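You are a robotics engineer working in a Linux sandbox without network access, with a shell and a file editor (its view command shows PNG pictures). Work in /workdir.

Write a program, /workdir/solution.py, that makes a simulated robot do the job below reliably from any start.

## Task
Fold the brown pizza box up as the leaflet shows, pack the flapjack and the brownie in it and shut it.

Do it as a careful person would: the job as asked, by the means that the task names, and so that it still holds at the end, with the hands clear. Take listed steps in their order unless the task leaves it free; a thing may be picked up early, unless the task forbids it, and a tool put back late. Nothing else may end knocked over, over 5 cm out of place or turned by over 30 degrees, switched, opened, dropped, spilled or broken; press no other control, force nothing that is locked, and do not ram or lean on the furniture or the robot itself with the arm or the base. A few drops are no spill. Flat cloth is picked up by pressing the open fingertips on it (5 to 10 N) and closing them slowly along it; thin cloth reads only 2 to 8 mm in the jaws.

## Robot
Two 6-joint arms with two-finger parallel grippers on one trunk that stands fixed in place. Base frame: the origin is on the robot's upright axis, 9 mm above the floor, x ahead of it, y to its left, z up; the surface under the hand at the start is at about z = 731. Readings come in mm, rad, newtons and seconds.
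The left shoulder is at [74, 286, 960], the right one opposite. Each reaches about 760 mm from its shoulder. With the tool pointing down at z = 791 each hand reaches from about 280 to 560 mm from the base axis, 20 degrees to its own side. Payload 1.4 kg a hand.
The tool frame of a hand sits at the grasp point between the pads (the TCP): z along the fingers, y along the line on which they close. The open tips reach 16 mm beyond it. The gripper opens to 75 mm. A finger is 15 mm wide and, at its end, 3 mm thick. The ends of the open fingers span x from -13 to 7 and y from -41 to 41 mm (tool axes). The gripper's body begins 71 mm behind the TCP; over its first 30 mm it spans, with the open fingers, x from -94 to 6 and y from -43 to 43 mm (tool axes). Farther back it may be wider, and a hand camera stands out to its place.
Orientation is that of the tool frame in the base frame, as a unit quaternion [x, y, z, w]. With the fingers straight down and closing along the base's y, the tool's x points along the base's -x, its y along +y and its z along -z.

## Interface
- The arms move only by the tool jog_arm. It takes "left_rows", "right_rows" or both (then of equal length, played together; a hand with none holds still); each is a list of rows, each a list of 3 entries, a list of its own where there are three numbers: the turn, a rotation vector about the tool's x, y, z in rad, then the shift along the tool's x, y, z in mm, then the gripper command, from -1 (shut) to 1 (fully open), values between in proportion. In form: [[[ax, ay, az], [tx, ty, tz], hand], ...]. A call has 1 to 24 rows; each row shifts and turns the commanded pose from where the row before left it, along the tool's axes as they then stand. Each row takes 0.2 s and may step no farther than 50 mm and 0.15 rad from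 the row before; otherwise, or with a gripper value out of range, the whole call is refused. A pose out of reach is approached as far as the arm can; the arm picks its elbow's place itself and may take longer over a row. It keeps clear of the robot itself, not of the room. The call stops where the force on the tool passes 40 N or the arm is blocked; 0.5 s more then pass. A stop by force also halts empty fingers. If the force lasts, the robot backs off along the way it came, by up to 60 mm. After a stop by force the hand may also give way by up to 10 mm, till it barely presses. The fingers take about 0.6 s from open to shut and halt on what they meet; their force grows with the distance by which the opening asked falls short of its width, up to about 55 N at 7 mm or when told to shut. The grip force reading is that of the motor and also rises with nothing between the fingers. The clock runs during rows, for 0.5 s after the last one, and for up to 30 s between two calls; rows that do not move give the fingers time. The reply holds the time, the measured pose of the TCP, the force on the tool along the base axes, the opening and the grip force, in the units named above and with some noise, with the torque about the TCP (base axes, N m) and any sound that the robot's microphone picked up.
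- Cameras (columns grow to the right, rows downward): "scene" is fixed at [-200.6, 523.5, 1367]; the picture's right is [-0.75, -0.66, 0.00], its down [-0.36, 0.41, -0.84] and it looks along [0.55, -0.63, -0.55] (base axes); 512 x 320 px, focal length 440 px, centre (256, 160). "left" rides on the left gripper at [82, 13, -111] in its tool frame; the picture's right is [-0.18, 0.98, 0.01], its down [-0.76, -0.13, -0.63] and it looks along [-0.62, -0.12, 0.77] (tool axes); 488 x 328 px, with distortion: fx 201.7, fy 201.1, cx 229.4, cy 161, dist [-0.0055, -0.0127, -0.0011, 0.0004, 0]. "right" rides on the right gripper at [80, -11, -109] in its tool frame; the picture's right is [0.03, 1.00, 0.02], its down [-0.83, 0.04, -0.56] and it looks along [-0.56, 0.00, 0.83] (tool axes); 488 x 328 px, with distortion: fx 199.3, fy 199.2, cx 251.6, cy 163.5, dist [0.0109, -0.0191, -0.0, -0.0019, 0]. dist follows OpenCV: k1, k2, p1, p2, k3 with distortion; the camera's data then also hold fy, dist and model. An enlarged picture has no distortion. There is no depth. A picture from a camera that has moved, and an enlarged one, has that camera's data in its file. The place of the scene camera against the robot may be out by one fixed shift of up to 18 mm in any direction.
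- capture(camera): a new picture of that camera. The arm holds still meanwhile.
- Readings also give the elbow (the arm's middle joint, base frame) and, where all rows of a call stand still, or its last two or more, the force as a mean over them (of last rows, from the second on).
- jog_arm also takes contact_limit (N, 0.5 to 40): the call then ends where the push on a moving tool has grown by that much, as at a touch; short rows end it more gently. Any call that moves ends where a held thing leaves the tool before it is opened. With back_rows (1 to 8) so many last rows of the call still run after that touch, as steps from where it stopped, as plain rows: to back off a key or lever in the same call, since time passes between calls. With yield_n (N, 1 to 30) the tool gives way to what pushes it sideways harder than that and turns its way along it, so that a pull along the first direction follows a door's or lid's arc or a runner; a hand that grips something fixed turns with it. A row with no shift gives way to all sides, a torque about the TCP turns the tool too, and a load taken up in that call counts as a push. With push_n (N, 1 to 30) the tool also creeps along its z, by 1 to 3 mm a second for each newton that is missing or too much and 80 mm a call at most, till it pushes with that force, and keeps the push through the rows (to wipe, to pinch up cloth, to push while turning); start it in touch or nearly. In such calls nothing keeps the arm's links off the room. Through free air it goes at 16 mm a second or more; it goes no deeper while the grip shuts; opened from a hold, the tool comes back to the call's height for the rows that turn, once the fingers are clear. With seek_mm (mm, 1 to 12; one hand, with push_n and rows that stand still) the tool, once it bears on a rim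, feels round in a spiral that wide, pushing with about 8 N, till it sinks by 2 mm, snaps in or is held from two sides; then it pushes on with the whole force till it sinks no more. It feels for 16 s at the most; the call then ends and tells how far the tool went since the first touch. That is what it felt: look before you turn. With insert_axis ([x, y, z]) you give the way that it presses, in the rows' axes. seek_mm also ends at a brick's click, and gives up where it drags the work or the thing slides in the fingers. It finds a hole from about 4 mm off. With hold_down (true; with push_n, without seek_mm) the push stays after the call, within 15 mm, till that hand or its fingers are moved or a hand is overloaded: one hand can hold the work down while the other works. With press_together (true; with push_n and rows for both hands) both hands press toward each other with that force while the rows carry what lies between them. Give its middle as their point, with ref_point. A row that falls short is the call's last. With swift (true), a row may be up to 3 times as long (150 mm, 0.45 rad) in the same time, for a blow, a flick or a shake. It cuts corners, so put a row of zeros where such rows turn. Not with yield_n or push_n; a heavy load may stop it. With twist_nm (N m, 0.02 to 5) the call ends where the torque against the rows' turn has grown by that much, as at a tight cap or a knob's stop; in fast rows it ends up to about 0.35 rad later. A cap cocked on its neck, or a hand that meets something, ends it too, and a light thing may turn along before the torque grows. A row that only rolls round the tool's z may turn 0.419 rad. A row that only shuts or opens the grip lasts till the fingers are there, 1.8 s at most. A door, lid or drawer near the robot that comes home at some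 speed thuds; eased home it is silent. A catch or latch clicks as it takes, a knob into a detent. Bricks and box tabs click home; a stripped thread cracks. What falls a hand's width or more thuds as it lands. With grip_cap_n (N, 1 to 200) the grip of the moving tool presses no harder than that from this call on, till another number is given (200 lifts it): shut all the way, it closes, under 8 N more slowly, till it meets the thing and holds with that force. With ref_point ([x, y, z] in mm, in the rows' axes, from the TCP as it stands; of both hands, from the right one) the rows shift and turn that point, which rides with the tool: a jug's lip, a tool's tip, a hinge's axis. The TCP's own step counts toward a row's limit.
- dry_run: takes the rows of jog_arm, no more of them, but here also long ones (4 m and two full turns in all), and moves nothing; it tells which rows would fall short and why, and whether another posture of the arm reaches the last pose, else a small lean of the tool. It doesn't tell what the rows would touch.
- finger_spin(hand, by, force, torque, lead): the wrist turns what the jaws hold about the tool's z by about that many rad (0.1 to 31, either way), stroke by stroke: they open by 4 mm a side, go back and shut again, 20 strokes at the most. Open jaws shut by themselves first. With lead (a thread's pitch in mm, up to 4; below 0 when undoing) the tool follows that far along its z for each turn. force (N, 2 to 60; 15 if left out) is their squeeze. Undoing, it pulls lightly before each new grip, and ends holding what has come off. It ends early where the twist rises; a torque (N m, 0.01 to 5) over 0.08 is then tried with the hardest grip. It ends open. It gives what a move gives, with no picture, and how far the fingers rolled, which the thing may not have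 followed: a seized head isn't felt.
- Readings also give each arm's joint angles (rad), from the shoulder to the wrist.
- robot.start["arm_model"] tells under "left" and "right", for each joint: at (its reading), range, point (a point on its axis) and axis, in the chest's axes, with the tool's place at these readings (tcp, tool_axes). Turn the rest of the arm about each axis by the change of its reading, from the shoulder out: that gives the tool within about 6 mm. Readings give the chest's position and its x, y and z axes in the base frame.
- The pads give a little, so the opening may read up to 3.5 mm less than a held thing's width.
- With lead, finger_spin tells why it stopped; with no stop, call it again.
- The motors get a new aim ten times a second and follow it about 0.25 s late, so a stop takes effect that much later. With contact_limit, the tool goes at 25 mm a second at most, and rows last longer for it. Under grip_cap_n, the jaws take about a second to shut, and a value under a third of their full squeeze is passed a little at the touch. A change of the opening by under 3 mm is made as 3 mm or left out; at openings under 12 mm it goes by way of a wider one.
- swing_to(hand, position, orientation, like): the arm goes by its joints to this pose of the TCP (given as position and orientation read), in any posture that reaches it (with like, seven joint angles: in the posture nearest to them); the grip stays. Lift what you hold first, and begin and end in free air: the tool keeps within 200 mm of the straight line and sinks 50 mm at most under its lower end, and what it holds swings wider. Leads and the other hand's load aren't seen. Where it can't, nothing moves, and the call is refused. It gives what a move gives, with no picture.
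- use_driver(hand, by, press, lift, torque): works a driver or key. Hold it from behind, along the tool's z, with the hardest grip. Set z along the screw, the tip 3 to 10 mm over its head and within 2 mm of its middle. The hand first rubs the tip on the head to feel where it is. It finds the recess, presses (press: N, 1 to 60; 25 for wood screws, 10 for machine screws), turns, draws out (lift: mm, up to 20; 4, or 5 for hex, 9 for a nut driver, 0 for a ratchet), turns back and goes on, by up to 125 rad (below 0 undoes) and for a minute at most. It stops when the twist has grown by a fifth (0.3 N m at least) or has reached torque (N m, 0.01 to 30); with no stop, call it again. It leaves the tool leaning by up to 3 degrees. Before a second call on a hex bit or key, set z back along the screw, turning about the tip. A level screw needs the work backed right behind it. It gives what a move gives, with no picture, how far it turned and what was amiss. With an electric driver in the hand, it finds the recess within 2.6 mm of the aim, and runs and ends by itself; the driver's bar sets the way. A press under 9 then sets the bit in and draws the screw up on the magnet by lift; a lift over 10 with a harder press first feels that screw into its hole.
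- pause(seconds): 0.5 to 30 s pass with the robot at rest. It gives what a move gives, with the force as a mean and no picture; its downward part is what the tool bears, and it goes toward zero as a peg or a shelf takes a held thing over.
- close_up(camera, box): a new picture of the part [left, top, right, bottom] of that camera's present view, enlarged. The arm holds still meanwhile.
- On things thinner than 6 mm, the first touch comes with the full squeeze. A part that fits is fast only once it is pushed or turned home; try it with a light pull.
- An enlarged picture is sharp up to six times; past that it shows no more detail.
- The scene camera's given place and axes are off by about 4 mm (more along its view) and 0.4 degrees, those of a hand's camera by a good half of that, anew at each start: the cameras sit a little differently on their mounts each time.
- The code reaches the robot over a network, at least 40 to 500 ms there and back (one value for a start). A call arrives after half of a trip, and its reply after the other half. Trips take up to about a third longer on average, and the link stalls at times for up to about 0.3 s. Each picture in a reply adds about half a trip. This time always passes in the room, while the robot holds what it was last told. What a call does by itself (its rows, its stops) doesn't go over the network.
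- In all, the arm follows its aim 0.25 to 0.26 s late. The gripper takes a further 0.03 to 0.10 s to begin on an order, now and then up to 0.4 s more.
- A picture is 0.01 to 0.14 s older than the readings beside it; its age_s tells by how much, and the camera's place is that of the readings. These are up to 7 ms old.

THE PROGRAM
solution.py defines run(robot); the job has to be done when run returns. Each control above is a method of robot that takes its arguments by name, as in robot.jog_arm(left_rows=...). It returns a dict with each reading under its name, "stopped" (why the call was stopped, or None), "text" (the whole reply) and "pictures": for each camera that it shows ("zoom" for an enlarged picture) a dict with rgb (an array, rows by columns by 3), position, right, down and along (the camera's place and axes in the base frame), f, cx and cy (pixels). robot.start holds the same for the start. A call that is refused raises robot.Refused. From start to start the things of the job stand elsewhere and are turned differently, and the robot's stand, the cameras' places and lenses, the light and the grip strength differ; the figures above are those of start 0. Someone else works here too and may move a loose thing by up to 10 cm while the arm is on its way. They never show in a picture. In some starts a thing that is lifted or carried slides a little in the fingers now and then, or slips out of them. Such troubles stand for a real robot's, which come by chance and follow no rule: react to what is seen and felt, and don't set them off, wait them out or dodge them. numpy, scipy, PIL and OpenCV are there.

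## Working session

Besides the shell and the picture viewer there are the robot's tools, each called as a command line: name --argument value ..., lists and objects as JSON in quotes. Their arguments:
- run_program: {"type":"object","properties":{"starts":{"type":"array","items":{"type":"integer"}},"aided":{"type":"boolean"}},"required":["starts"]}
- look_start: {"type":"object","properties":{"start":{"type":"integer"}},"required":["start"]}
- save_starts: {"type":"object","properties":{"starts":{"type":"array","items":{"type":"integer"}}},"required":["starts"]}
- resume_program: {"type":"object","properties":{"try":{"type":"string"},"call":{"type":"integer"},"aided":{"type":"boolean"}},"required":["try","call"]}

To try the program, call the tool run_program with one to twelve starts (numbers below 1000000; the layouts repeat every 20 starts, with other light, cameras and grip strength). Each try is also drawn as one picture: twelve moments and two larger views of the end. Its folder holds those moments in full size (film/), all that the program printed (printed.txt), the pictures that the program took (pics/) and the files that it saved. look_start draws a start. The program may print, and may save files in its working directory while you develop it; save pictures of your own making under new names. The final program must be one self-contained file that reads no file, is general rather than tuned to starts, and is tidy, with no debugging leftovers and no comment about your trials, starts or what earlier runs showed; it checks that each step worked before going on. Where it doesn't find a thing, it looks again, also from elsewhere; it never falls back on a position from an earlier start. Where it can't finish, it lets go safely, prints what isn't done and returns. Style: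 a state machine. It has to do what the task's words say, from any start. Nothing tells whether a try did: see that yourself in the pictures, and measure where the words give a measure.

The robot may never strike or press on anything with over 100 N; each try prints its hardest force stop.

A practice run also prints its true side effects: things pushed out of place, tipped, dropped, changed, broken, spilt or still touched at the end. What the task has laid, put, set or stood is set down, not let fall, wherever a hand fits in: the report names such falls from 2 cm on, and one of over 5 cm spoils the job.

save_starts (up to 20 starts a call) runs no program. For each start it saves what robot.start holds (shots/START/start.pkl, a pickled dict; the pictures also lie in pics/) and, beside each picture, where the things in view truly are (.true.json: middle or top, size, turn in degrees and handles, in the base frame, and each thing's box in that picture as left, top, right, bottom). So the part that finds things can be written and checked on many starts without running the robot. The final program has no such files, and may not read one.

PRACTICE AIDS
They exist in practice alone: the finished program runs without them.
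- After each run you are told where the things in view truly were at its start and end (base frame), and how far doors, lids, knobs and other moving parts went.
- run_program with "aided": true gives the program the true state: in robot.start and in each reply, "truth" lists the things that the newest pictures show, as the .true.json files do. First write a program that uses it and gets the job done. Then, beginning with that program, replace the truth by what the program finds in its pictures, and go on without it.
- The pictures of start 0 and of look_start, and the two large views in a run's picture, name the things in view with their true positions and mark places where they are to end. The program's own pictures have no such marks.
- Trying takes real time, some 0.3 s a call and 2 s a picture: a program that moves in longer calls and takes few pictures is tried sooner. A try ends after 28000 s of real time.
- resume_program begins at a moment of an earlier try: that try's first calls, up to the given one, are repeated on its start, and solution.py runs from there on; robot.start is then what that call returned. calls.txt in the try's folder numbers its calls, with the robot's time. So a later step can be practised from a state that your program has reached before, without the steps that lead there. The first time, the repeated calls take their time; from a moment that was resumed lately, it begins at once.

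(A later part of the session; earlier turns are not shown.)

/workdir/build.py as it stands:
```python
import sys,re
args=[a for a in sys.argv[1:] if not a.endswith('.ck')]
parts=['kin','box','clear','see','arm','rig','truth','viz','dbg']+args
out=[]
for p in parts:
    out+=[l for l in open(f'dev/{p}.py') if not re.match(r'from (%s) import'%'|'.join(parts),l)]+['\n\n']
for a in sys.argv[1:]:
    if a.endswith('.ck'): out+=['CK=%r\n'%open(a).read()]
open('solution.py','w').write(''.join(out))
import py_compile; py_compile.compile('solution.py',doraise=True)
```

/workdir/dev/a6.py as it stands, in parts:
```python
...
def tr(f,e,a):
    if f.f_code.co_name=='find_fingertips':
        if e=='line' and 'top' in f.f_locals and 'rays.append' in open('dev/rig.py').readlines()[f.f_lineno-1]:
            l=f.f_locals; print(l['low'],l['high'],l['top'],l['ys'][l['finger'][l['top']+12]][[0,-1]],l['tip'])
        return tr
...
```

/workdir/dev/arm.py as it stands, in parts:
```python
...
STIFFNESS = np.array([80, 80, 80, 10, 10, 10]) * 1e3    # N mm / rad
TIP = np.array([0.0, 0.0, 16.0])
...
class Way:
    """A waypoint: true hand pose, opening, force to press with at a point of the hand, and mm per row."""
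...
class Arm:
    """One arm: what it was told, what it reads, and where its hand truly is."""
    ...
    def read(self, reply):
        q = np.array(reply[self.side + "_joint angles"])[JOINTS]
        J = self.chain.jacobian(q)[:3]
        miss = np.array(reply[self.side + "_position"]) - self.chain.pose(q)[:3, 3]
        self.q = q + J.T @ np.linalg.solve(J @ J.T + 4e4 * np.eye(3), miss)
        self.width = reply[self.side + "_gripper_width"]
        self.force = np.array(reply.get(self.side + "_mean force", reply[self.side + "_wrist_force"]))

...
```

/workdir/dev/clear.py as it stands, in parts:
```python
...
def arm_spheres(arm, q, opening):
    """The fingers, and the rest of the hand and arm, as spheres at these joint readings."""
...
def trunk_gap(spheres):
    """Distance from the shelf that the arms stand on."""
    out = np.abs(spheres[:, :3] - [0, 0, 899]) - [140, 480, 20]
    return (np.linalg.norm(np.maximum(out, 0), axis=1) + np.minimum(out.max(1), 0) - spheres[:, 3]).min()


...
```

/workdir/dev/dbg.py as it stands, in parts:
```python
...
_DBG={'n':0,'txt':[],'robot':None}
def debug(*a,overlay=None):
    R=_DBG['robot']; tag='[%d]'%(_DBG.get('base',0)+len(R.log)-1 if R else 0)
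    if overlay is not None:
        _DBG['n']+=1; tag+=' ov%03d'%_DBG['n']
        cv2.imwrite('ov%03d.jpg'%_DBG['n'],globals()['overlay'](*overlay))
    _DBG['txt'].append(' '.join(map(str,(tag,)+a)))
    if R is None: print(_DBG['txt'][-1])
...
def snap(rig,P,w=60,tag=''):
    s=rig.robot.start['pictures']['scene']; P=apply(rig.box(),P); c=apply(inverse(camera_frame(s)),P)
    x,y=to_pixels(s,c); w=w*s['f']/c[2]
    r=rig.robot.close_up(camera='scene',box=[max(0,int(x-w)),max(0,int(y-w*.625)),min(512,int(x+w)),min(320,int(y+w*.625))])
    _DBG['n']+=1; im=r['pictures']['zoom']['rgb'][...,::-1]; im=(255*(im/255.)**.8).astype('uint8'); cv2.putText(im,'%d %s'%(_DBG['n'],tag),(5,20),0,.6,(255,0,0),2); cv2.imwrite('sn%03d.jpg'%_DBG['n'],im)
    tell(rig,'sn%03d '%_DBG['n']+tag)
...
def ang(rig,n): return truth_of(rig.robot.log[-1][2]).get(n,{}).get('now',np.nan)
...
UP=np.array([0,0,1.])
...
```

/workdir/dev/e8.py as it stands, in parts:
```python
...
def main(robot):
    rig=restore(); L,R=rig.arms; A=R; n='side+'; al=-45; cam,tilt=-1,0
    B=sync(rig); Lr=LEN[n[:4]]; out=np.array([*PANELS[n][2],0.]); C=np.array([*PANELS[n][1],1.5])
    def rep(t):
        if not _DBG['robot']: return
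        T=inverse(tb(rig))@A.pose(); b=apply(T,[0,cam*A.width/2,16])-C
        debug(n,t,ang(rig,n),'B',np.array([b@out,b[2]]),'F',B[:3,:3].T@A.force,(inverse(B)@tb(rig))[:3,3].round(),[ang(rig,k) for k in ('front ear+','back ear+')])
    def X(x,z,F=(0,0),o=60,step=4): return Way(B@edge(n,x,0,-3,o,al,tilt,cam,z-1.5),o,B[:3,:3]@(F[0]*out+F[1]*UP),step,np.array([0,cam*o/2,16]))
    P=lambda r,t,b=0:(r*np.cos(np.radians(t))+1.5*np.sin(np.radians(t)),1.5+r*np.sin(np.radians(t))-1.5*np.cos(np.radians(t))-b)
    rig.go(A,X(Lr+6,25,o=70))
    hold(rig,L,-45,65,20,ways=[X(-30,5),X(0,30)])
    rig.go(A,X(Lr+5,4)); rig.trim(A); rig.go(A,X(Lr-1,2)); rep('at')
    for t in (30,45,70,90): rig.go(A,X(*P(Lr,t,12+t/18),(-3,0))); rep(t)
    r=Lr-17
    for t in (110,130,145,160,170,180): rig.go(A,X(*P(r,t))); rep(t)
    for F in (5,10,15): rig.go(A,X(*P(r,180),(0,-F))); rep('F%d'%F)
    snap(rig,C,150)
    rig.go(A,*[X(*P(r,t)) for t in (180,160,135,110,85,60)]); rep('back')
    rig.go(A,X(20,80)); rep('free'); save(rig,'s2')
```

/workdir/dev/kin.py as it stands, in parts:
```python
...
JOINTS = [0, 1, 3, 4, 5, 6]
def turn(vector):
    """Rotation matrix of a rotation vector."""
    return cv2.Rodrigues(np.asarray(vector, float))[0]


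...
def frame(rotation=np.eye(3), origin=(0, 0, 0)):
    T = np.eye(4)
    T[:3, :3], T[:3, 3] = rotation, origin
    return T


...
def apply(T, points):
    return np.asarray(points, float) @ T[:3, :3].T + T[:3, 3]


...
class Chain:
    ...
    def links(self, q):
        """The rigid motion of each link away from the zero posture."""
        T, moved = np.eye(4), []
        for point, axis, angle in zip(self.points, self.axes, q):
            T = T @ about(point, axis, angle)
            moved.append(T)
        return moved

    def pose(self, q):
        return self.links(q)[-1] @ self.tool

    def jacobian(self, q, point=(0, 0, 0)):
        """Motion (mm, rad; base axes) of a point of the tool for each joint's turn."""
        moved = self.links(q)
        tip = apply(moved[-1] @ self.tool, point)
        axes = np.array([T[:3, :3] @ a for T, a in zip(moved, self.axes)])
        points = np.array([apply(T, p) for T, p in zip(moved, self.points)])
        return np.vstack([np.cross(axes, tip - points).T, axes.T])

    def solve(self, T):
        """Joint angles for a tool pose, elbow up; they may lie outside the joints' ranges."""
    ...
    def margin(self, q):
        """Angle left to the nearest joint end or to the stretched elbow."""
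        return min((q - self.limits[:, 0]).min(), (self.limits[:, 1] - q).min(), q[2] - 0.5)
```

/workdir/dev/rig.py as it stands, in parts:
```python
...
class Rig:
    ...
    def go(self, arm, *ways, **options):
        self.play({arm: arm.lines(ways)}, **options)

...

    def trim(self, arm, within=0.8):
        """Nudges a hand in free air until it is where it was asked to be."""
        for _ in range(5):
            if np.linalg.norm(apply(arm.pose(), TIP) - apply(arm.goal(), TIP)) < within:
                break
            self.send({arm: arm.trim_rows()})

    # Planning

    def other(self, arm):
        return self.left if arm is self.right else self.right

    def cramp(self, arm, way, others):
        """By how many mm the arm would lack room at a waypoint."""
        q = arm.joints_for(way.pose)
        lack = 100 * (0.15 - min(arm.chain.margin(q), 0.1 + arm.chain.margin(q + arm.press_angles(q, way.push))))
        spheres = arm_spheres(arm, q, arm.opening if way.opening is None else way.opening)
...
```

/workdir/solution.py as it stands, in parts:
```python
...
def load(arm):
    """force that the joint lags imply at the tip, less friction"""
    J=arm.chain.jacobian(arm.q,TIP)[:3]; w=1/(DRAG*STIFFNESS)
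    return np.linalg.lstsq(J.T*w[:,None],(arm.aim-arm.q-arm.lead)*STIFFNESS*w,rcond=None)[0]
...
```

View /workdir/runs/026_start9/film/09_138s.png

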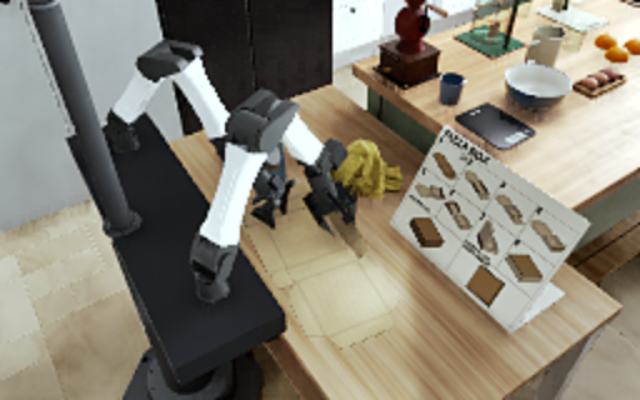

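```bash
cd /workdir && cat > dev/lags.py <<'E'
import pickle,sys,runpy; sys.path.insert(0,'dev')
from kin import *
np.set_printoptions(precision=2,suppress=True,linewidth=200)
g=runpy.run_path('solution.py')['main'].__globals__; rig=g['restore'](); rig=getattr(rig,'rig',rig)
A=getattr(rig,sys.argv[2]); T=A.chain.pose(A.aim); base=g['_DBG']['base']; s=A.side
for i,(n,k,p) in enumerate(pickle.load(open(sys.argv[1]+'/log.pkl','rb')),base):
    for a,t,_ in k.get(s+'_rows',[]): T=T@frame(turn(a),t)
    if n=='swing_to' and k['hand']==s: T=frame(Rotation.from_quat(k['orientation']).as_matrix(),k['position'])
    if str(i) in sys.argv[3:]:
        q=np.array(p[s+'_joint angles'])[JOINTS]; print(i,q,((A.chain.solve(T)-q)*1000).round(),p[s+'_wrist_force'],p[s+'_torque'],p[s+'_gripper_force'],p[s+'_gripper_width'])
E
python3 dev/lags.py runs/026_start9 right 48 49 50 52 53 54 56 59 62 65 66
```

```text
48 [ 0.3  0.8  1.6  0.7  1.6 -1.1] [-11.  41.  35. -32.  12. -14.] [6.2, 5.1, 9.9] [0.08, 0.43, -0.16] 0.1 60.0
49 [ 0.3  0.8  1.6  0.7  1.6 -1.1] [  2. -12.  26. -12.   4.  12.] [8.3, 2.0, 1.4] [0.03, 0.18, 0.06] 0.1 60.0
50 [ 0.3  0.8  1.7  0.7  1.6 -1. ] [  9. -18.  30.  88. -15.  23.] [11.6, 1.4, -2.7] [0.01, -0.03, 0.02] 2.3 60.4
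52 [ 0.3  0.7  1.8  0.6  1.6 -1. ] [ 18. -27.  37.  99. -27.  33.] [12.8, -0.2, -3.3] [0.04, 0.11, 0.02] 2.5 60.4
53 [ 0.3  0.6  1.8  0.6  1.6 -1. ] [ 22. -14.  37. 102. -37.  37.] [12.3, -0.8, -1.2] [0.07, 0.04, 0.03] 2.2 60.4
54 [ 0.3  0.6  1.9  0.6  1.6 -1. ] [ 20. -28.  37.  60. -32.  25.] [9.9, -0.3, -2.5] [0.04, 0.13, 0.07] 2.6 60.4
56 [ 0.3  0.6  2.   0.5  1.7 -1. ] [ 26.  -6.  37.  80. -55.  31.] [11.2, -1.6, 0.5] [0.02, 0.01, 0.03] 2.8 60.4
59 [ 0.4  0.6  2.   0.4  1.7 -1. ] [ 28.  44.  54. 103. -92.  36.] [5.2, -5.1, 7.5] [0.11, -0.07, -0.01] 3.4 60.8
62 [ 0.4  0.6  2.   0.3  1.7 -1. ] [  31.   67.   70.  208. -193.   38.] [7.1, -7.5, 9.9] [0.05, -0.15, -0.2] 6.3 61.2
65 [ 0.3  0.7  1.8  0.6  1.6 -1. ] [ -7.  21.  -9.  40. -34. -15.] [-6.1, -1.1, 1.5] [-0.01, -0.11, -0.13] 0.6 60.0
66 [ 0.3  0.6  1.7  0.9  1.6 -1. ] [-10. -32. -12.  10. -16. -16.] [-0.4, 0.8, -4.0] [-0.01, -0.11, -0.07] 0.1 60.0
```

```bash
cd /workdir && python3 - <<'E'
s=open('dev/rig.py').read()
s=s.replace('''    # Planning
''','''    def follow(self, arm, ways, axes, low, high, force=(0, 0, 0), at=TIP, slack=5.0):
        """Goes through the waypoints against a load, which is learned on the way in each waypoint's own axes
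        and kept within bounds. Gives how many waypoints were reached."""
        force = np.array(force, float)
        for reached, (way, R) in enumerate(zip(ways, axes)):
            for _ in range(6):
                self.go(arm, Way(way.pose, way.opening, R @ force, way.step, at))
                lag = apply(way.pose, at) - apply(arm.pose(), at)
                J = arm.chain.jacobian(arm.q, at)[:3]
                give = R.T @ (J / STIFFNESS) @ J.T @ R
                was, force = force, np.clip(force + 0.7 * (R.T @ lag) / np.diag(give), low, high)
                debug("follow", reached, was, R.T @ lag, watch(self))  #DEV
                if lag @ R[:, 0] < slack:
                    break
                if was[0] >= high[0]:
                    return reached
        return len(ways)

    # Planning
''')
open('dev/rig.py','w').write(s)
open('dev/dbg.py','a').write('''
def watch(rig):
    if not _DBG['robot']: return ''
    r=rig.robot.log[-1][2]
    return ' '.join('%.0f'%ang(rig,n) for n in _DBG.get('watch',()))+' g%.1f'%r['right_gripper_force']
''')
s=open('dev/e8.py').read()
i=s.index("    for t in (30,45,70,90)"); j=s.index("    snap(rig,C,150)")
s=s[:i]+'''    r=Lr-12; ts=(25,40,55,70,90,110,125,140,150,160,170,180); _DBG['watch']=[n]
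    def ax(t): c,s=np.cos(np.radians(t)),np.sin(np.radians(t)); return B[:3,:3]@np.c_[c*UP-s*out,-c*out-s*UP,np.cross(UP,out)]
    k=rig.follow(A,[X(*(P(Lr,t,12) if t<=90 else P(r,t))) for t in ts],map(ax,ts),(0,0,-3),(25,5,3),(3,4,0),np.array([0,cam*30,16])); rep(k)
'''+s[j:]
s=s.replace("rig.trim(A); rig.go(A,X(Lr-1,2))","rig.trim(A); rig.go(A,X(Lr-1,1,(-3,-2)))")
open('dev/e8.py','w').write(s)
E
python3 build.py e8 runs/025_start9/s1.ck && python3 mock.py 9
```

```text
[0] ! choose left [2.27, 40.0, -1.0] 2.5 [-92.1 -63.9   2.   -4.2]
9 ok 29.0 s
```

resume_program --try "025_start9" --call 39 --aided true

```text
start 9: the program ran to its end; ended at 169 s after 40 calls; force stops 0; side effects: bake box is still touched; picture: runs/027_start9/film.png
truly, at the start (base frame, mm): brown pizza box middle [367.0, -165.0, 742.0], turned 173.0 degrees; flapjack middle [423.0, 169.0, 761.0], turned 75.0 degrees; brown pizza box inside top [367.0, -167.0, 744.0], turned 173.0 degrees; brownie middle [338.0, 215.0, 761.0], turned -106.0 degrees; brown pizza box right side middle [257.0, -151.0, 742.0], turned to 0.0 degrees (shut 90.0, open 0.0); brown pizza box right front ear middle [272.0, -35.0, 742.0], turned to -0.0 degrees (shut 90.0, open 0.0); brown pizza box front wall middle [382.0, -50.0, 742.0], turned to -0.0 degrees (shut 90.0, open 0.0); brown pizza box right back ear middle [243.0, -265.0, 742.0], turned to 0.0 degrees (shut 90.0, open 0.0); brown pizza box back wall middle [353.0, -280.0, 742.0], turned to -0.0 degrees (shut 90.0, open 0.0); brown pizza box wall top middle [385.0, -23.0, 742.0], turned to -0.0 degrees (shut 90.0, open 0.0); brown pizza box inner wall middle [388.0, 4.0, 742.0], turned to 0.0 degrees (shut 90.0,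 open 0.0); brown pizza box left side middle [477.0, -179.0, 742.0], turned to 0.0 degrees (shut 90.0, open 0.0); brown pizza box left front ear middle [492.0, -62.0, 742.0], turned to -0.0 degrees (shut 90.0, open 0.0); brown pizza box left back ear middle [462.0, -293.0, 742.0], turned to 0.0 degrees (shut 90.0, open 0.0); brown pizza box right lid wing middle [239.0, -380.0, 742.0], turned to 0.0 degrees (shut 90.0, open 0.0); brown pizza box lid middle [339.0, -389.0, 742.0], turned to 0.0 degrees (shut 90.0, open 0.0)
truly, at the end (base frame, mm): brown pizza box middle [363.0, -165.0, 742.0], turned 173.0 degrees; flapjack middle [423.0, 169.0, 761.0], turned 75.0 degrees; brown pizza box inside top [363.0, -167.0, 744.0], turned 173.0 degrees; brownie middle [338.0, 215.0, 761.0], turned -106.0 degrees; brown pizza box front wall middle [378.0, -50.0, 743.0], turned to 0.0 degrees (shut 90.0, open 0.0); brown pizza box right front ear middle [269.0, -34.0, 743.0], turned to 0.1 degrees (shut 90.0, open 0.0); brown pizza box left side middle [447.0, -176.0, 767.0], turned to 95.5 degrees (shut 90.0, open 0.0); brown pizza box wall top middle [382.0, -23.0, 743.0], turned to -0.0 degrees (shut 90.0, open 0.0); brown pizza box left back ear middle [451.0, -285.0, 768.0], turned to -43.4 degrees (shut 90.0, open 0.0); brown pizza box right side middle [253.0, -151.0, 743.0], turned to 0.0 degrees (shut 90.0, open 0.0); brown pizza box inner wall middle [385.0, 4.0, 743.0], turned to -0.0 degrees (shut 90.0, open 0.0); brown pizza box back wall middle [348.0, -280.0, 743.0], turned to 0.0 degrees (shut 90.0, open 0.0); brown pizza box left front ear middle [481.0, -70.0, 768.0], turned to -43.4 degrees (shut 90.0, open 0.0); brown pizza box right back ear middle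 [239.0, -265.0, 743.0], turned to 0.0 degrees (shut 90.0, open 0.0); brown pizza box left lid wing middle [433.0, -406.0, 743.0], turned to 0.0 degrees (shut 90.0, open 0.0); brown pizza box lid middle [334.0, -389.0, 743.0], turned to -0.0 degrees (shut 90.0, open 0.0)
truly, parts that move: brown pizza box right side turns from 90 (shut) to 0 (open) degrees: 0 at the start, 0 to 0 on the way, 0 at the end; brown pizza box right front ear turns from 90 (shut) to 0 (open) degrees: -0 at the start, -0 to 0.1 on the way, 0.1 at the end; brown pizza box front wall turns from 90 (shut) to 0 (open) degrees: -0 at the start, -0 to 0.1 on the way, 0 at the end; brown pizza box right back ear turns from 90 (shut) to 0 (open) degrees: 0 at the start, 0 to 0 on the way, 0 at the end; brown pizza box back wall turns from 90 (shut) to 0 (open) degrees: -0 at the start, -0 to -0 on the way, 0 at the end; brown pizza box wall top turns from 90 (shut) to 0 (open) degrees: -0 at the start, -0 to -0 on the way, -0 at the end; brown pizza box inner wall turns from 90 (shut) to 0 (open) degrees: 0 at the start, 0 to 0 on the way, -0 at the end; brown pizza box left side turns from 90 (shut) to 0 (open) degrees: 0 at the start, 0 to 160.7 on the way, 95.5 at the end
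```

```bash
cd /workdir && grep -v ' look \|choose\|lens\|hold' $(ls -d runs/*|tail -1)/debug.txt | tr -s ' '
```

```text
[49] side+ at 16.2 B [49.8 6.1] F [9. 0.8 4.7] [ 0. -0. 0.] [0.0, 0.0]
[50] follow 0 [3. 4. 0.] [-1.1 -0.1 0.4] 19 g3.0
[51] follow 1 [2.6 4. 0. ] [ 4.1 -0.3 0.6] 27 g2.6
[52] follow 2 [3.7 4. 0.1] [ 6.9 -0.6 1.8] 38 g3.5
[53] follow 2 [4.9 3.9 0.3] [ 5.9 -0.6 2.2] 39 g4.6
[54] follow 2 [5.9 3.8 0.6] [ 4. -0.3 2.2] 41 g4.0
[55] follow 3 [6.6 3.8 0.8] [5.4 1.3 2.1] 55 g4.1
[56] follow 3 [7.2 4. 1. ] [2.7 1.7 2.2] 58 g3.8
[57] follow 4 [7.5 4.2 1.3] [-11.9 -6.4 0.7] 104 g2.6
[58] follow 5 [6.5 2.3 1.4] [-12.5 -5.1 0.3] 126 g2.3
[59] follow 6 [5.5 0. 1.4] [-7.5 -3.5 0.2] 132 g2.2
[60] follow 7 [4.9 0. 1.4] [ 0.2 -3. 0.1] 134 g1.7
[61] follow 8 [4.9 0. 1.4] [ 5.5 -4.1 -0.3] 135 g1.6
[62] follow 8 [5.6 0. 1.4] [ 4.8 -3.6 -0.1] 136 g1.7
[63] follow 9 [6.2 0. 1.4] [ 9.3 -6.4 -0.3] 137 g1.1
[64] follow 9 [7.6 0. 1.4] [ 8.1 -5.6 0.1] 138 g1.6
[65] follow 9 [8.9 0. 1.4] [ 7. -5.1 0.2] 140 g1.4
[66] follow 9 [10. 0. 1.4] [ 5.3 -4.1 1. ] 142 g1.5
[67] follow 9 [10.8 0. 1.5] [ 5.3 -4.2 0.8] 143 g2.5
[68] follow 9 [11.6 0. 1.6] [ 4.3 -3.6 1.2] 144 g2.5
[69] follow 10 [12.3 0. 1.7] [ 9.5 -6.3 0.2] 146 g0.4
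[70] follow 10 [14.3 0. 1.8] [ 7.1 -4. 1.5] 147 g1.0
[71] follow 10 [15.9 0. 1.9] [ 6.2 -3. 1.6] 148 g1.5
[72] follow 10 [17.3 0. 2.1] [ 3.2 -1.6 1.9] 155 g1.7
[73] follow 11 [18. 0. 2.3] [ 7.2 -4.7 0.1] 160 g0.4
[74] follow 11 [20.3 0. 2.3] [ 6.3 -3.2 1. ] 160 g0.1
[75] follow 11 [22.4 0. 2.5] [ 3.9 -1.7 1.7] 161 g0.4
[75] side+ 12 160.7 B [-32.6 5.1] F [-0.2 -1.8 28.8] [-1. -1. 0.] [-78.0, -77.9]
[76] sn001 box [-4.5 -0.7 0.4] -0.4 tilt 0 {'side+': 161, 'back ear+': -78, 'front ear+': -78}
[78] side+ back 95.5 B [20.7 31.3] F [-7. -2.7 1.3] [-1. -1. 1.] [-43.4, -43.4]
[79] side+ free 95.5 B [18.7 71.5] F [-0.4 0.5 -3.7] [-1. -1. 1.] [-43.4, -43.4]
[79] checkpoint s2 call 79
```

```bash
cd /workdir && python3 - <<'E'
import json,numpy as np
for i in range(20):
    t={}
    for j in (i,i+20,i+1020,i+50020,i+950020):
      for c in ('scene','right','left'):
        try: t.update({x['name']:x for x in json.load(open(f'shots/{j}/pics/000_{c}.true.json'))['things']})
        except FileNotFoundError: pass
    print(i,' '.join('%s(%d,%d,%s)'%(k.split()[-1][:5],*v['centre'][:2],round(v.get('yaw',0))) for k,v in sorted(t.items()) if ('pizza' not in k or k=='brown pizza box') and 'goal' not in k and 'centre' in v and k not in('flapjack','brownie')))
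print({k:v.get('size') for k,v in t.items() if 'pizza' not in k})
E
```

```text
0 box(324,-229,166) board(329,182,-68) t-shi(589,-100,0)
1 box(350,-151,-157) board(363,171,-95)
2 box(313,-177,-175) t-shi(597,-61,0)
3 box(306,-191,169) board(341,110,-95)
4 box(326,-105,-172) board(317,191,-80)
5 box(394,-174,-169) board(326,164,-94)
6 box(342,-195,177) board(360,117,-82)
7 box(353,-199,154) board(370,126,-104)
8 box(353,-189,154)
9 box(367,-165,173)
10 box(321,-159,173) board(325,150,-107)
11 box(322,-188,-179) board(352,195,-94)
12 box(305,-173,-164) board(274,238,-54) t-shi(599,-9,0)
13 box(447,-147,178) board(508,191,-111)
14 box(366,-238,168) board(395,143,-84)
15 box(356,-138,155) board(344,225,-91)
16 box(284,-178,167) board(368,113,-95) t-shi(621,-125,0)
17 box(380,-137,162) board(358,192,-106)
18 box(278,-179,163) board(354,131,-82) t-shi(598,-107,0)
19 box(298,-139,141) board(337,176,-85)
{'flapjack': [125.0, 52.0, 20.0], 'brownie': [125.0, 52.0, 20.0], 'tray bake board': [168.0, 206.0, 10.0]}
```

```bash
cd /workdir && cat > dev/a8.py <<'E'
import pickle,sys,re; sys.path.insert(0,'dev')
from arm import *
from clear import *
np.set_printoptions(precision=0,suppress=True,linewidth=200)
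S=pickle.load(open('runs/017_start9/log.pkl','rb'))[0][2]; D=pickle.load(open('runs/017_start9/dry.pkl','rb')); o=[]
for side,Ts,text in D:
    A=Arm(side,S); A.errors*=0; m=re.search(r'row (\d+)',text)
    if not m: o.append((999,'none')); continue
    k=int(m.group(1))-1; sh=float(re.search(r'short by ([\d.]+)',text).group(1))
    q=A.chain.solve(frame(origin=(sh,0,0))@Ts[k]); sp=arm_spheres(A,q,75); g=[trunk_gap(s[None]) for s in sp]; i=np.argmin(g)
    o.append((g[i],'%d:r%d,z%d,m%.1f'%(g[i],sp[i,3],sp[i,2],min(.3,A.chain.margin(q)))))
print(D[0][2][:160]); print(' '.join(x[1] for x in sorted(o)))
E
python3 dev/a8.py
```

```text
left hand would fall short: row 9, 10, 11, 12, 13, 14, 15, 16, 17, 18, 19, 20, 21, 22, 23 (row 9: the arm would meet the robot's body; short by 4.0 mm and 0.0 r
-30:r17,z901,m0.3 -29:r17,z891,m0.2 -29:r17,z906,m0.3 -27:r17,z889,m0.3 -26:r17,z909,m0.3 -26:r17,z888,m0.3 -21:r17,z883,m0.3 -20:r17,z882,m0.3 -17:r31,z880,m0.0 -17:r17,z887,m0.3 -16:r17,z888,m0.3 -13:r17,z917,m0.3 -13:r17,z875,m0.2 -12:r17,z898,m0.3 -12:r17,z923,m0.3 -5:r31,z931,m0.3 -3:r42,z925,m0.2 0:r42,z900,m0.2 0:r42,z937,m0.3 4:r7,z869,m0.3 6:r42,z933,m0.1 6:r17,z868,m0.3 8:r42,z895,m0.2 10:r42,z920,m0.3 11:r17,z877,m0.3 12:r17,z919,m0.3 13:r42,z888,m0.2 15:r17,z878,m0.3 20:r17,z868,m0.3 21:r31,z874,m0.3 23:r17,z887,m0.3 23:r42,z896,m0.2 24:r31,z885,m0.3 26:r17,z914,m0.3 26:r31,z857,m0.3 27:r31,z922,m0.3 28:r17,z861,m0.3 28:r42,z943,m0.3 28:r42,z863,m0.3 29:r31,z900,m0.3 30:r42,z933,m0.3 30:r7,z862,m0.3 32:r7,z858,m0.3 32:r17,z841,m0.3 32:r31,z952,m0.2 33:r7,z862,m0.3 33:r14,z834,m0.3 34:r17,z844,m0.3 36:r17,z847,m0.3 37:r17,z845,m0.3 38:r12,z852,m0.3 38:r6,z858,m0.3 39:r17,z907,m0.2 40:r12,z853,m0.1 41:r17,z836,m0.3 43:r17,z832,m0.3 47:r17,z826,m0.3 47:r31,z860,m0.3 48:r17,z890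,m0.3 48:r42,z935,m0.3 50:r31,z896,m0.3 51:r31,z936,m0.3 51:r17,z823,m0.3 51:r31,z885,m0.3 51:r14,z840,m0.3 54:r14,z826,m0.3 61:r17,z907,m0.3 66:r7,z839,m0.3 67:r42,z961,m0.3 73:r42,z966,m0.3
```

```bash
cd /workdir && cat > dev/a8.py <<'E'
import pickle,sys,re; sys.path.insert(0,'dev')
from arm import *
from scipy.optimize import least_squares
np.set_printoptions(precision=0,suppress=True,linewidth=200)
S=pickle.load(open('runs/017_start9/log.pkl','rb'))[0][2]; D=pickle.load(open('runs/017_start9/dry.pkl','rb')); o=[]
for side,Ts,text in D:
    A=Arm(side,S); m=re.search(r'row (\d+)',text)
    if 'body' not in text: print(text[-150:]); continue
    k=int(m.group(1))-1; sh=float(re.search(r'short by ([\d.]+)',text).group(1))
    if k==0: continue
    T=frame(origin=(sh,0,0))@Ts[k]; q=A.chain.solve(T); M=A.chain.links(q); el,j4=[apply(M[j],A.chain.points[j]) for j in (2,3)]
    o.append((T,el,j4))
print(len(o),A.chain.wrist)
T=np.array([x[0] for x in o]); el=np.array([x[1] for x in o]); j4=np.array([x[2] for x in o])
def box(P,c,h):
    d=np.abs(P-c)-h; return np.linalg.norm(np.maximum(d,0),axis=-1)
def parts(p):
    s=np.linspace(0,1,12)[:,None,None]; tl=lambda v:T[:,:3,:3]@np.array(v,float)+T[:,:3,3]; w=tl(A.chain.wrist)
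    caps=[(el,j4,p[0]),(j4,w,p[1]),(w,tl([-44,0,p[7]]),p[2]),(tl([p[8],-p[9],p[7]]),tl([p[8],p[9],p[7]]),p[3]),(tl([p[10],-p[9],p[7]]),tl([p[10],p[9],p[7]]),p[3]),(tl([0,0,0]),tl([-44,0,-60]),p[4])]
    return np.array([[box(a+s*(b-a),c,h).min(0)-r for a,b,r in caps] for c,h in (([0,0,899],[140,480,20]),([0,0,400],[p[5],p[6],480]))]).reshape(-1,len(T))
rng=np.random.default_rng(0); R=[]
for _ in range(25):
    p0=np.array([55,55,60,30,30,100,150,-85,0,35,-85])+rng.normal(size=11)*[10,10,10,10,10,30,100,15,10,10,10]
    r=least_squares(lambda p:parts(p).min(0),p0,loss='soft_l1',f_scale=3); R.append((r.cost,r.x,r.fun))
for c,x,f in sorted(R,key=lambda r:r[0])[:2]: print(round(c),x,np.sort(f)[[0,1,2,5,10,-10,-5,-3,-2,-1]],np.bincount(parts(x).argmin(0)))
E
python3 dev/a8.py
```

```text
19, 20, 21, 22, 23 (row 16: joint 6 at its end (1 is at the shoulder); short by 12.0 mm and 0.0 rad; no clear posture reaches the last pose from here)
69 [ -44.   -0. -166.]
0 [ 16.  -2.  -8.  -0. -10. 193. 306. -33. 213. 272. -76.] [0. 0. 0. 0. 0. 0. 0. 0. 0. 0.] [ 0  0  0 18  5  0  1  0  0 26 19]
0 [  38.   14.   16.   -0.   -0.  146.  476.  -73.  146.  191. -141.] [0. 0. 0. 0. 0. 0. 0. 0. 0. 0.] [ 0  0  0 19  2  0  0  0  0 33 15]
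```

```bash
cd /workdir && sed -i 's/return np.linalg.norm(np.maximum(d,0),axis=-1)/return np.linalg.norm(np.maximum(d,0),axis=-1)+np.minimum(d.max(-1),0)/' dev/a8.py && python3 dev/a8.py | tail -2; cat >> dev/a8.py <<'E'
w=T[:,:3,:3]@A.chain.wrist+T[:,:3,3]; b=T[:,:3,:3]@[-44,0,-85.]+T[:,:3,3]; f=sorted(R,key=lambda r:r[0])[0][2]
for i in np.argsort(-abs(f))[:8]: print(round(f[i]),T[i,:3,3],b[i],w[i],j4[i])
E
python3 dev/a8.py | tail -8
```

```text
1218 [ 50.  49.  68. -13.  10.  20. 209. -96. 159. 363.  12.] [-40. -15. -12.  -7.  -6.   9.  21.  35.  37.  59.] [ 6  0 18 23 10  0  0  0  0 10  2]
1373 [  52.   32.   61.  -13.   98.   21.  227. -130.  149.  225.  -12.] [-33. -24. -14.  -9.  -6.  14.  25.  43.  43.  64.] [11  0  7 23  8 14  0  0  0  4  2]
59 [310.  21. 737.] [306.  34. 831.] [267.  47. 901.] [245.  74. 967.]
-40 [ 225. -403.  774.] [ 212. -432.  865.] [ 168. -464.  925.] [ 169. -467.  999.]
37 [ 264. -219.  717.] [ 244. -197.  808.] [ 245. -212.  888.] [ 241. -214.  962.]
35 [211. 108. 757.] [241. 197. 775.] [262. 258. 825.] [273. 256. 899.]
30 [264. 135. 753.] [230.  68. 812.] [238.  15. 874.] [263. -24. 931.]
21 [ 305. -406.  698.] [ 296. -330.  755.] [ 254. -281.  804.] [ 209. -286.  863.]
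21 [ 231. -387.  762.] [ 237. -420.  851.] [ 228. -413.  932.] [ 219. -407. 1005.]
-15 [285.  82. 723.] [220.  70. 792.] [191.  83. 867.] [179. 104. 937.]
```

```bash
cd /workdir && python3 - <<'E'
s=open('dev/a8.py').read(); s=s[:s.index('def parts')]+'''def parts(p):
    s=np.linspace(0,1,12)[:,None,None]; tl=lambda v:T[:,:3,:3]@np.array(v,float)+T[:,:3,3]; w=tl(A.chain.wrist)
    caps=[(el,j4,p[0]),(j4,w,p[1]),(w,tl([-44,0,-60]),p[2]),(tl(p[3:6]),tl(p[3:6]),p[6]),(tl(p[7:10]),tl(p[7:10]*[1,-1,1]),p[10])]
    return np.array([box(a+s*(b-a),[0,0,899],[140,480,20]).min(0)-r for a,b,r in caps])
rng=np.random.default_rng(0); R=[]
for _ in range(60):
    p0=np.array([50,50,50,0,0,-100,40,-44,30,-80,40])+rng.normal(size=11)*[10,10,10,120,60,30,10,40,20,20,10]
    r=least_squares(lambda p:parts(p).min(0),p0,loss='soft_l1',f_scale=3); R.append((r.cost,r.x,r.fun))
for c,x,f in sorted(R,key=lambda r:r[0])[:3]: print(round(c),x,np.sort(f)[[0,1,2,5,10,-10,-5,-3,-2,-1]],np.bincount(parts(x).argmin(0)))
'''
open('dev/a8.py','w').write(s)
E
python3 dev/a8.py | tail -3
```

```text
1603 [  51.   37.   70.   84.  -17. -179.   27.   26.   88.  -77.   27.] [-42. -24. -23. -15. -10.  14.  22.  28.  28.  35.] [ 7  0 22 23 17]
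1604 [  39.   51.   70.   84.  -17. -179.   27.   26.   88.  -76.   27.] [-42. -24. -23. -15. -10.  14.  22.  28.  28.  35.] [ 0  7 22 23 17]
1675 [  51.   47.   72.   22.  -70.  -72.   38.   88.  136. -182.   -1.] [-44. -19. -18. -16. -10.  19.  25.  26.  33.  35.] [ 7  0 22 12 28]
```

```bash
cd /workdir && python3 - <<'E'
s=open('dev/a8.py').read(); s=s[:s.index('def parts')]+'''def parts(p):
    s=np.linspace(0,1,8)[:,None,None]; tl=lambda v:T[:,:3,:3]@np.array(v,float)+T[:,:3,3]; w=tl(A.chain.wrist)
    caps=[(el,j4,p[0]),(j4,w,p[1]),(w,tl([-44,0,-60]),p[2]),(tl([-7,35,-80]),tl([-7,-35,-80]),p[3]),(tl([-82,35,-80]),tl([-82,-35,-80]),p[3]),(tl([85,0,-118]),tl([-44,0,-118]),p[4])]
    cyl=lambda P:np.maximum(np.hypot(P[...,0]-p[5],P[...,1])-p[6],P[...,2]-p[7])
    return np.array([f(a+s*(b-a)).min(0)-r for f in (lambda P:box(P,[0,0,p[8]],[140,p[9],p[10]]),cyl) for a,b,r in caps])
rng=np.random.default_rng(0); R=[]
for _ in range(60):
    p0=np.array([50,50,50,30,20,0,150,900,880,480,40])+rng.normal(size=11)*[10,10,10,10,20,60,50,60,30,60,20]
    r=least_squares(lambda p:parts(p).min(0),p0,loss='soft_l1',f_scale=3); R.append((r.cost,r.x,r.fun))
for c,x,f in sorted(R,key=lambda r:r[0])[:3]: print(round(c),x,np.sort(f)[[0,1,2,5,10,-10,-5,-3,-2,-1]],np.bincount(parts(x).argmin(0)))
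import matplotlib; matplotlib.use('Agg'); import matplotlib.pyplot as P
f,ax=P.subplots(1,2,figsize=(9,5))
for t,j in zip(T,j4):
    L=np.vstack([apply(t,[[0,0,16],[-44,0,-80],A.chain.wrist]),j])
    for a,k in zip(ax,(1,2)): a.plot(L[:,0],L[:,k],'-',lw=.6); a.plot(*L[0,[0,k]],'k.',ms=2)
P.tight_layout(); P.savefig('my/t.png',dpi=80)
'''
open('dev/a8.py','w').write(s)
E
python3 dev/a8.py 2>&1| tail -4
```

```text
  File "/workdir/dev/a8.py", line 27, in <module>
    import matplotlib; matplotlib.use('Agg'); import matplotlib.pyplot as P
    ^^^^^^^^^^^^^^^^^
ModuleNotFoundError: No module named 'matplotlib'
```

```bash
cd /workdir && sed -i '/^import matplotlib/,$d' dev/a8.py && python3 dev/a8.py 2>&1| tail -3
```

```text
75 [   32.  9148.  9149.  7194.  5626.  -690.   639. -8409.   874.   584. -9145.] [-3. -3. -3. -3. -2.  1.  3.  3.  3.  3.] [ 0 17 51  0  0  0  0  0  1]
208 [ 11341.  11336.   -845.   6486.  11345.  -6648.  -4678.   -359.    940.    571. -11333.] [-6. -5. -5. -3. -2.  2.  7.  9.  9.  9.] [22 43  0  0  0  3  1]
391 [ 1042.    35.  1025.    83.  1022.  -135.  -780.  -117.   872.   424. -1016.] [-14.  -7.  -5.  -4.  -3.   5.   7.  11.  14.  18.] [ 6  0 46  0  0 17]
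```

```bash
cd /workdir && sed -i 's/r=least_squares(lambda p:parts(p).min(0),p0,/lo,hi=np.array([[10,10,10,0,-60,-300,0,600,700,200,10],[120,120,120,90,90,150,500,1400,960,700,200]]); r=least_squares(lambda p:parts(p).min(0),np.clip(p0,lo+1,hi-1),bounds=(lo,hi),/' dev/a8.py && cat >> dev/a8.py <<'E'
w=T[:,:3,:3]@A.chain.wrist+T[:,:3,3]; c=T[:,:3,:3]@[85,0,-118.]+T[:,:3,3]; f=sorted(R,key=lambda r:r[0])[0][2]
for i in np.argsort(-abs(f))[:6]: print(round(f[i]),T[i,:3,3],c[i],w[i],j4[i])
E
python3 dev/a8.py 2>&1| tail -9
```

```text
766 [ 73.  35.  58.  53.  41. -87. 100. 869. 833. 430.  10.] [-18. -14. -12. -10.  -6.   8.  12.  18.  21.  26.] [ 5  0  5 25 16 18]
766 [ 73.  56.  58.  53.  41. -82.  81. 796. 833. 430.  10.] [-18. -14. -11. -10.  -6.   8.  11.  18.  21.  26.] [ 5  0  5 25 16 18]
766 [ 73.  25.  58.  53.  41. -69. 137. 779. 833. 430.  10.] [-18. -14. -11. -10.  -6.   8.  11.  18.  21.  26.] [ 5  0  5 25 16 18]
26 [ 184. -407.  776.] [ 188. -344.  907.] [ 307. -412.  896.] [ 340. -427.  960.]
21 [ 206. -282.  783.] [ 263. -409.  826.] [ 284. -322.  931.] [ 325. -326.  992.]
-18 [ 225. -403.  774.] [  95. -459.  808.] [ 168. -464.  925.] [ 169. -467.  999.]
18 [175. 215. 774.] [151. 256. 912.] [286. 232. 904.] [313. 224. 973.]
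-14 [ 172. -391.  773.] [  93. -423.  891.] [ 220. -467.  920.] [ 237. -484.  990.]
12 [ 222. -438.  784.] [ 330. -427.  881.] [ 238. -512.  938.] [ 259. -537. 1005.]
```

```bash
cd /workdir && python3 - <<'E'
s=open('dev/a8.py').read(); s=s[:s.index('def parts')]+'''s=np.linspace(0,1,8)[:,None,None]; tl=lambda v:T[:,:3,:3]@np.array(v,float)+T[:,:3,3]; w=tl(A.chain.wrist)
def parts(p):
    caps=[(el,j4,p[0]),(j4,w,p[1]),(w,tl([-44,0,-60]),p[2]),(tl([-7,35,-80]),tl([-7,-35,-80]),p[3]),(tl([-82,35,-80]),tl([-82,-35,-80]),p[3]),(tl([85,0,-118]),tl([-44,0,-118]),p[4]),(tl([0,38,10]),tl([0,-38,10]),p[5])]
    return np.array([box(a+s*(b-a),[0,0,(p[6]+p[7])/2],[p[8],p[9],(p[7]-p[6])/2]).min(0)-r for a,b,r in caps])
rng=np.random.default_rng(0); R=[]; lo,hi=np.array([[20,20,20,0,-60,-50,600,800,60,200],[90,90,90,70,70,60,880,990,260,700]])
for _ in range(80):
    r=least_squares(lambda p:parts(p).min(0),rng.uniform(lo,hi),bounds=(lo,hi),loss='soft_l1',f_scale=3); R.append((r.cost,r.x,r.fun))
for c,x,f in sorted(R,key=lambda r:r[0])[:2]: print(round(c),x,np.sort(f)[[0,1,2,5,10,-10,-5,-3,-2,-1]],np.bincount(parts(x).argmin(0)))
'''
open('dev/a8.py','w').write(s)
E
python3 dev/a8.py | tail -2
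```

```text
127 [ 42.  34.  34.  32.  34. -49. 880. 817. 260. 591.] [-2. -2. -2. -2. -1.  2.  3.  5.  6. 21.] [ 0  7 23 17  3 19]
130 [ 31.  34.  34.  32.  34. -49. 879. 817. 260. 510.] [-3. -2. -2. -2. -1.  2.  3.  5.  7. 21.] [ 0  7 23 16  4 19]
```

```bash
cd /workdir && sed -i 's/\[0,0,(p\[6\]+p\[7\])\/2\],\[p\[8\],p\[9\],(p\[7\]-p\[6\])\/2\]/[0,0,p[6]+p[7]\/2],[p[8],p[9],p[7]\/2]/; s/600,800,60,200/600,20,60,200/; s/880,990,260,700/900,400,260,700/' dev/a8.py && python3 dev/a8.py | tail -2
```

```text
540 [ 50.  20.  37.  31.  22.  30. 813.  42. 161. 429.] [-17. -12. -10.  -8.  -6.   5.   8.   9.  10.  16.] [ 5  0  5 20 13 19  7]
542 [ 63.  48.  47.  42.  33.  35. 816.  33. 149. 436.] [-16. -13.  -9.  -8.  -6.   6.   8.  11.  11.  13.] [ 4  6  0 19 16 18  6]
```

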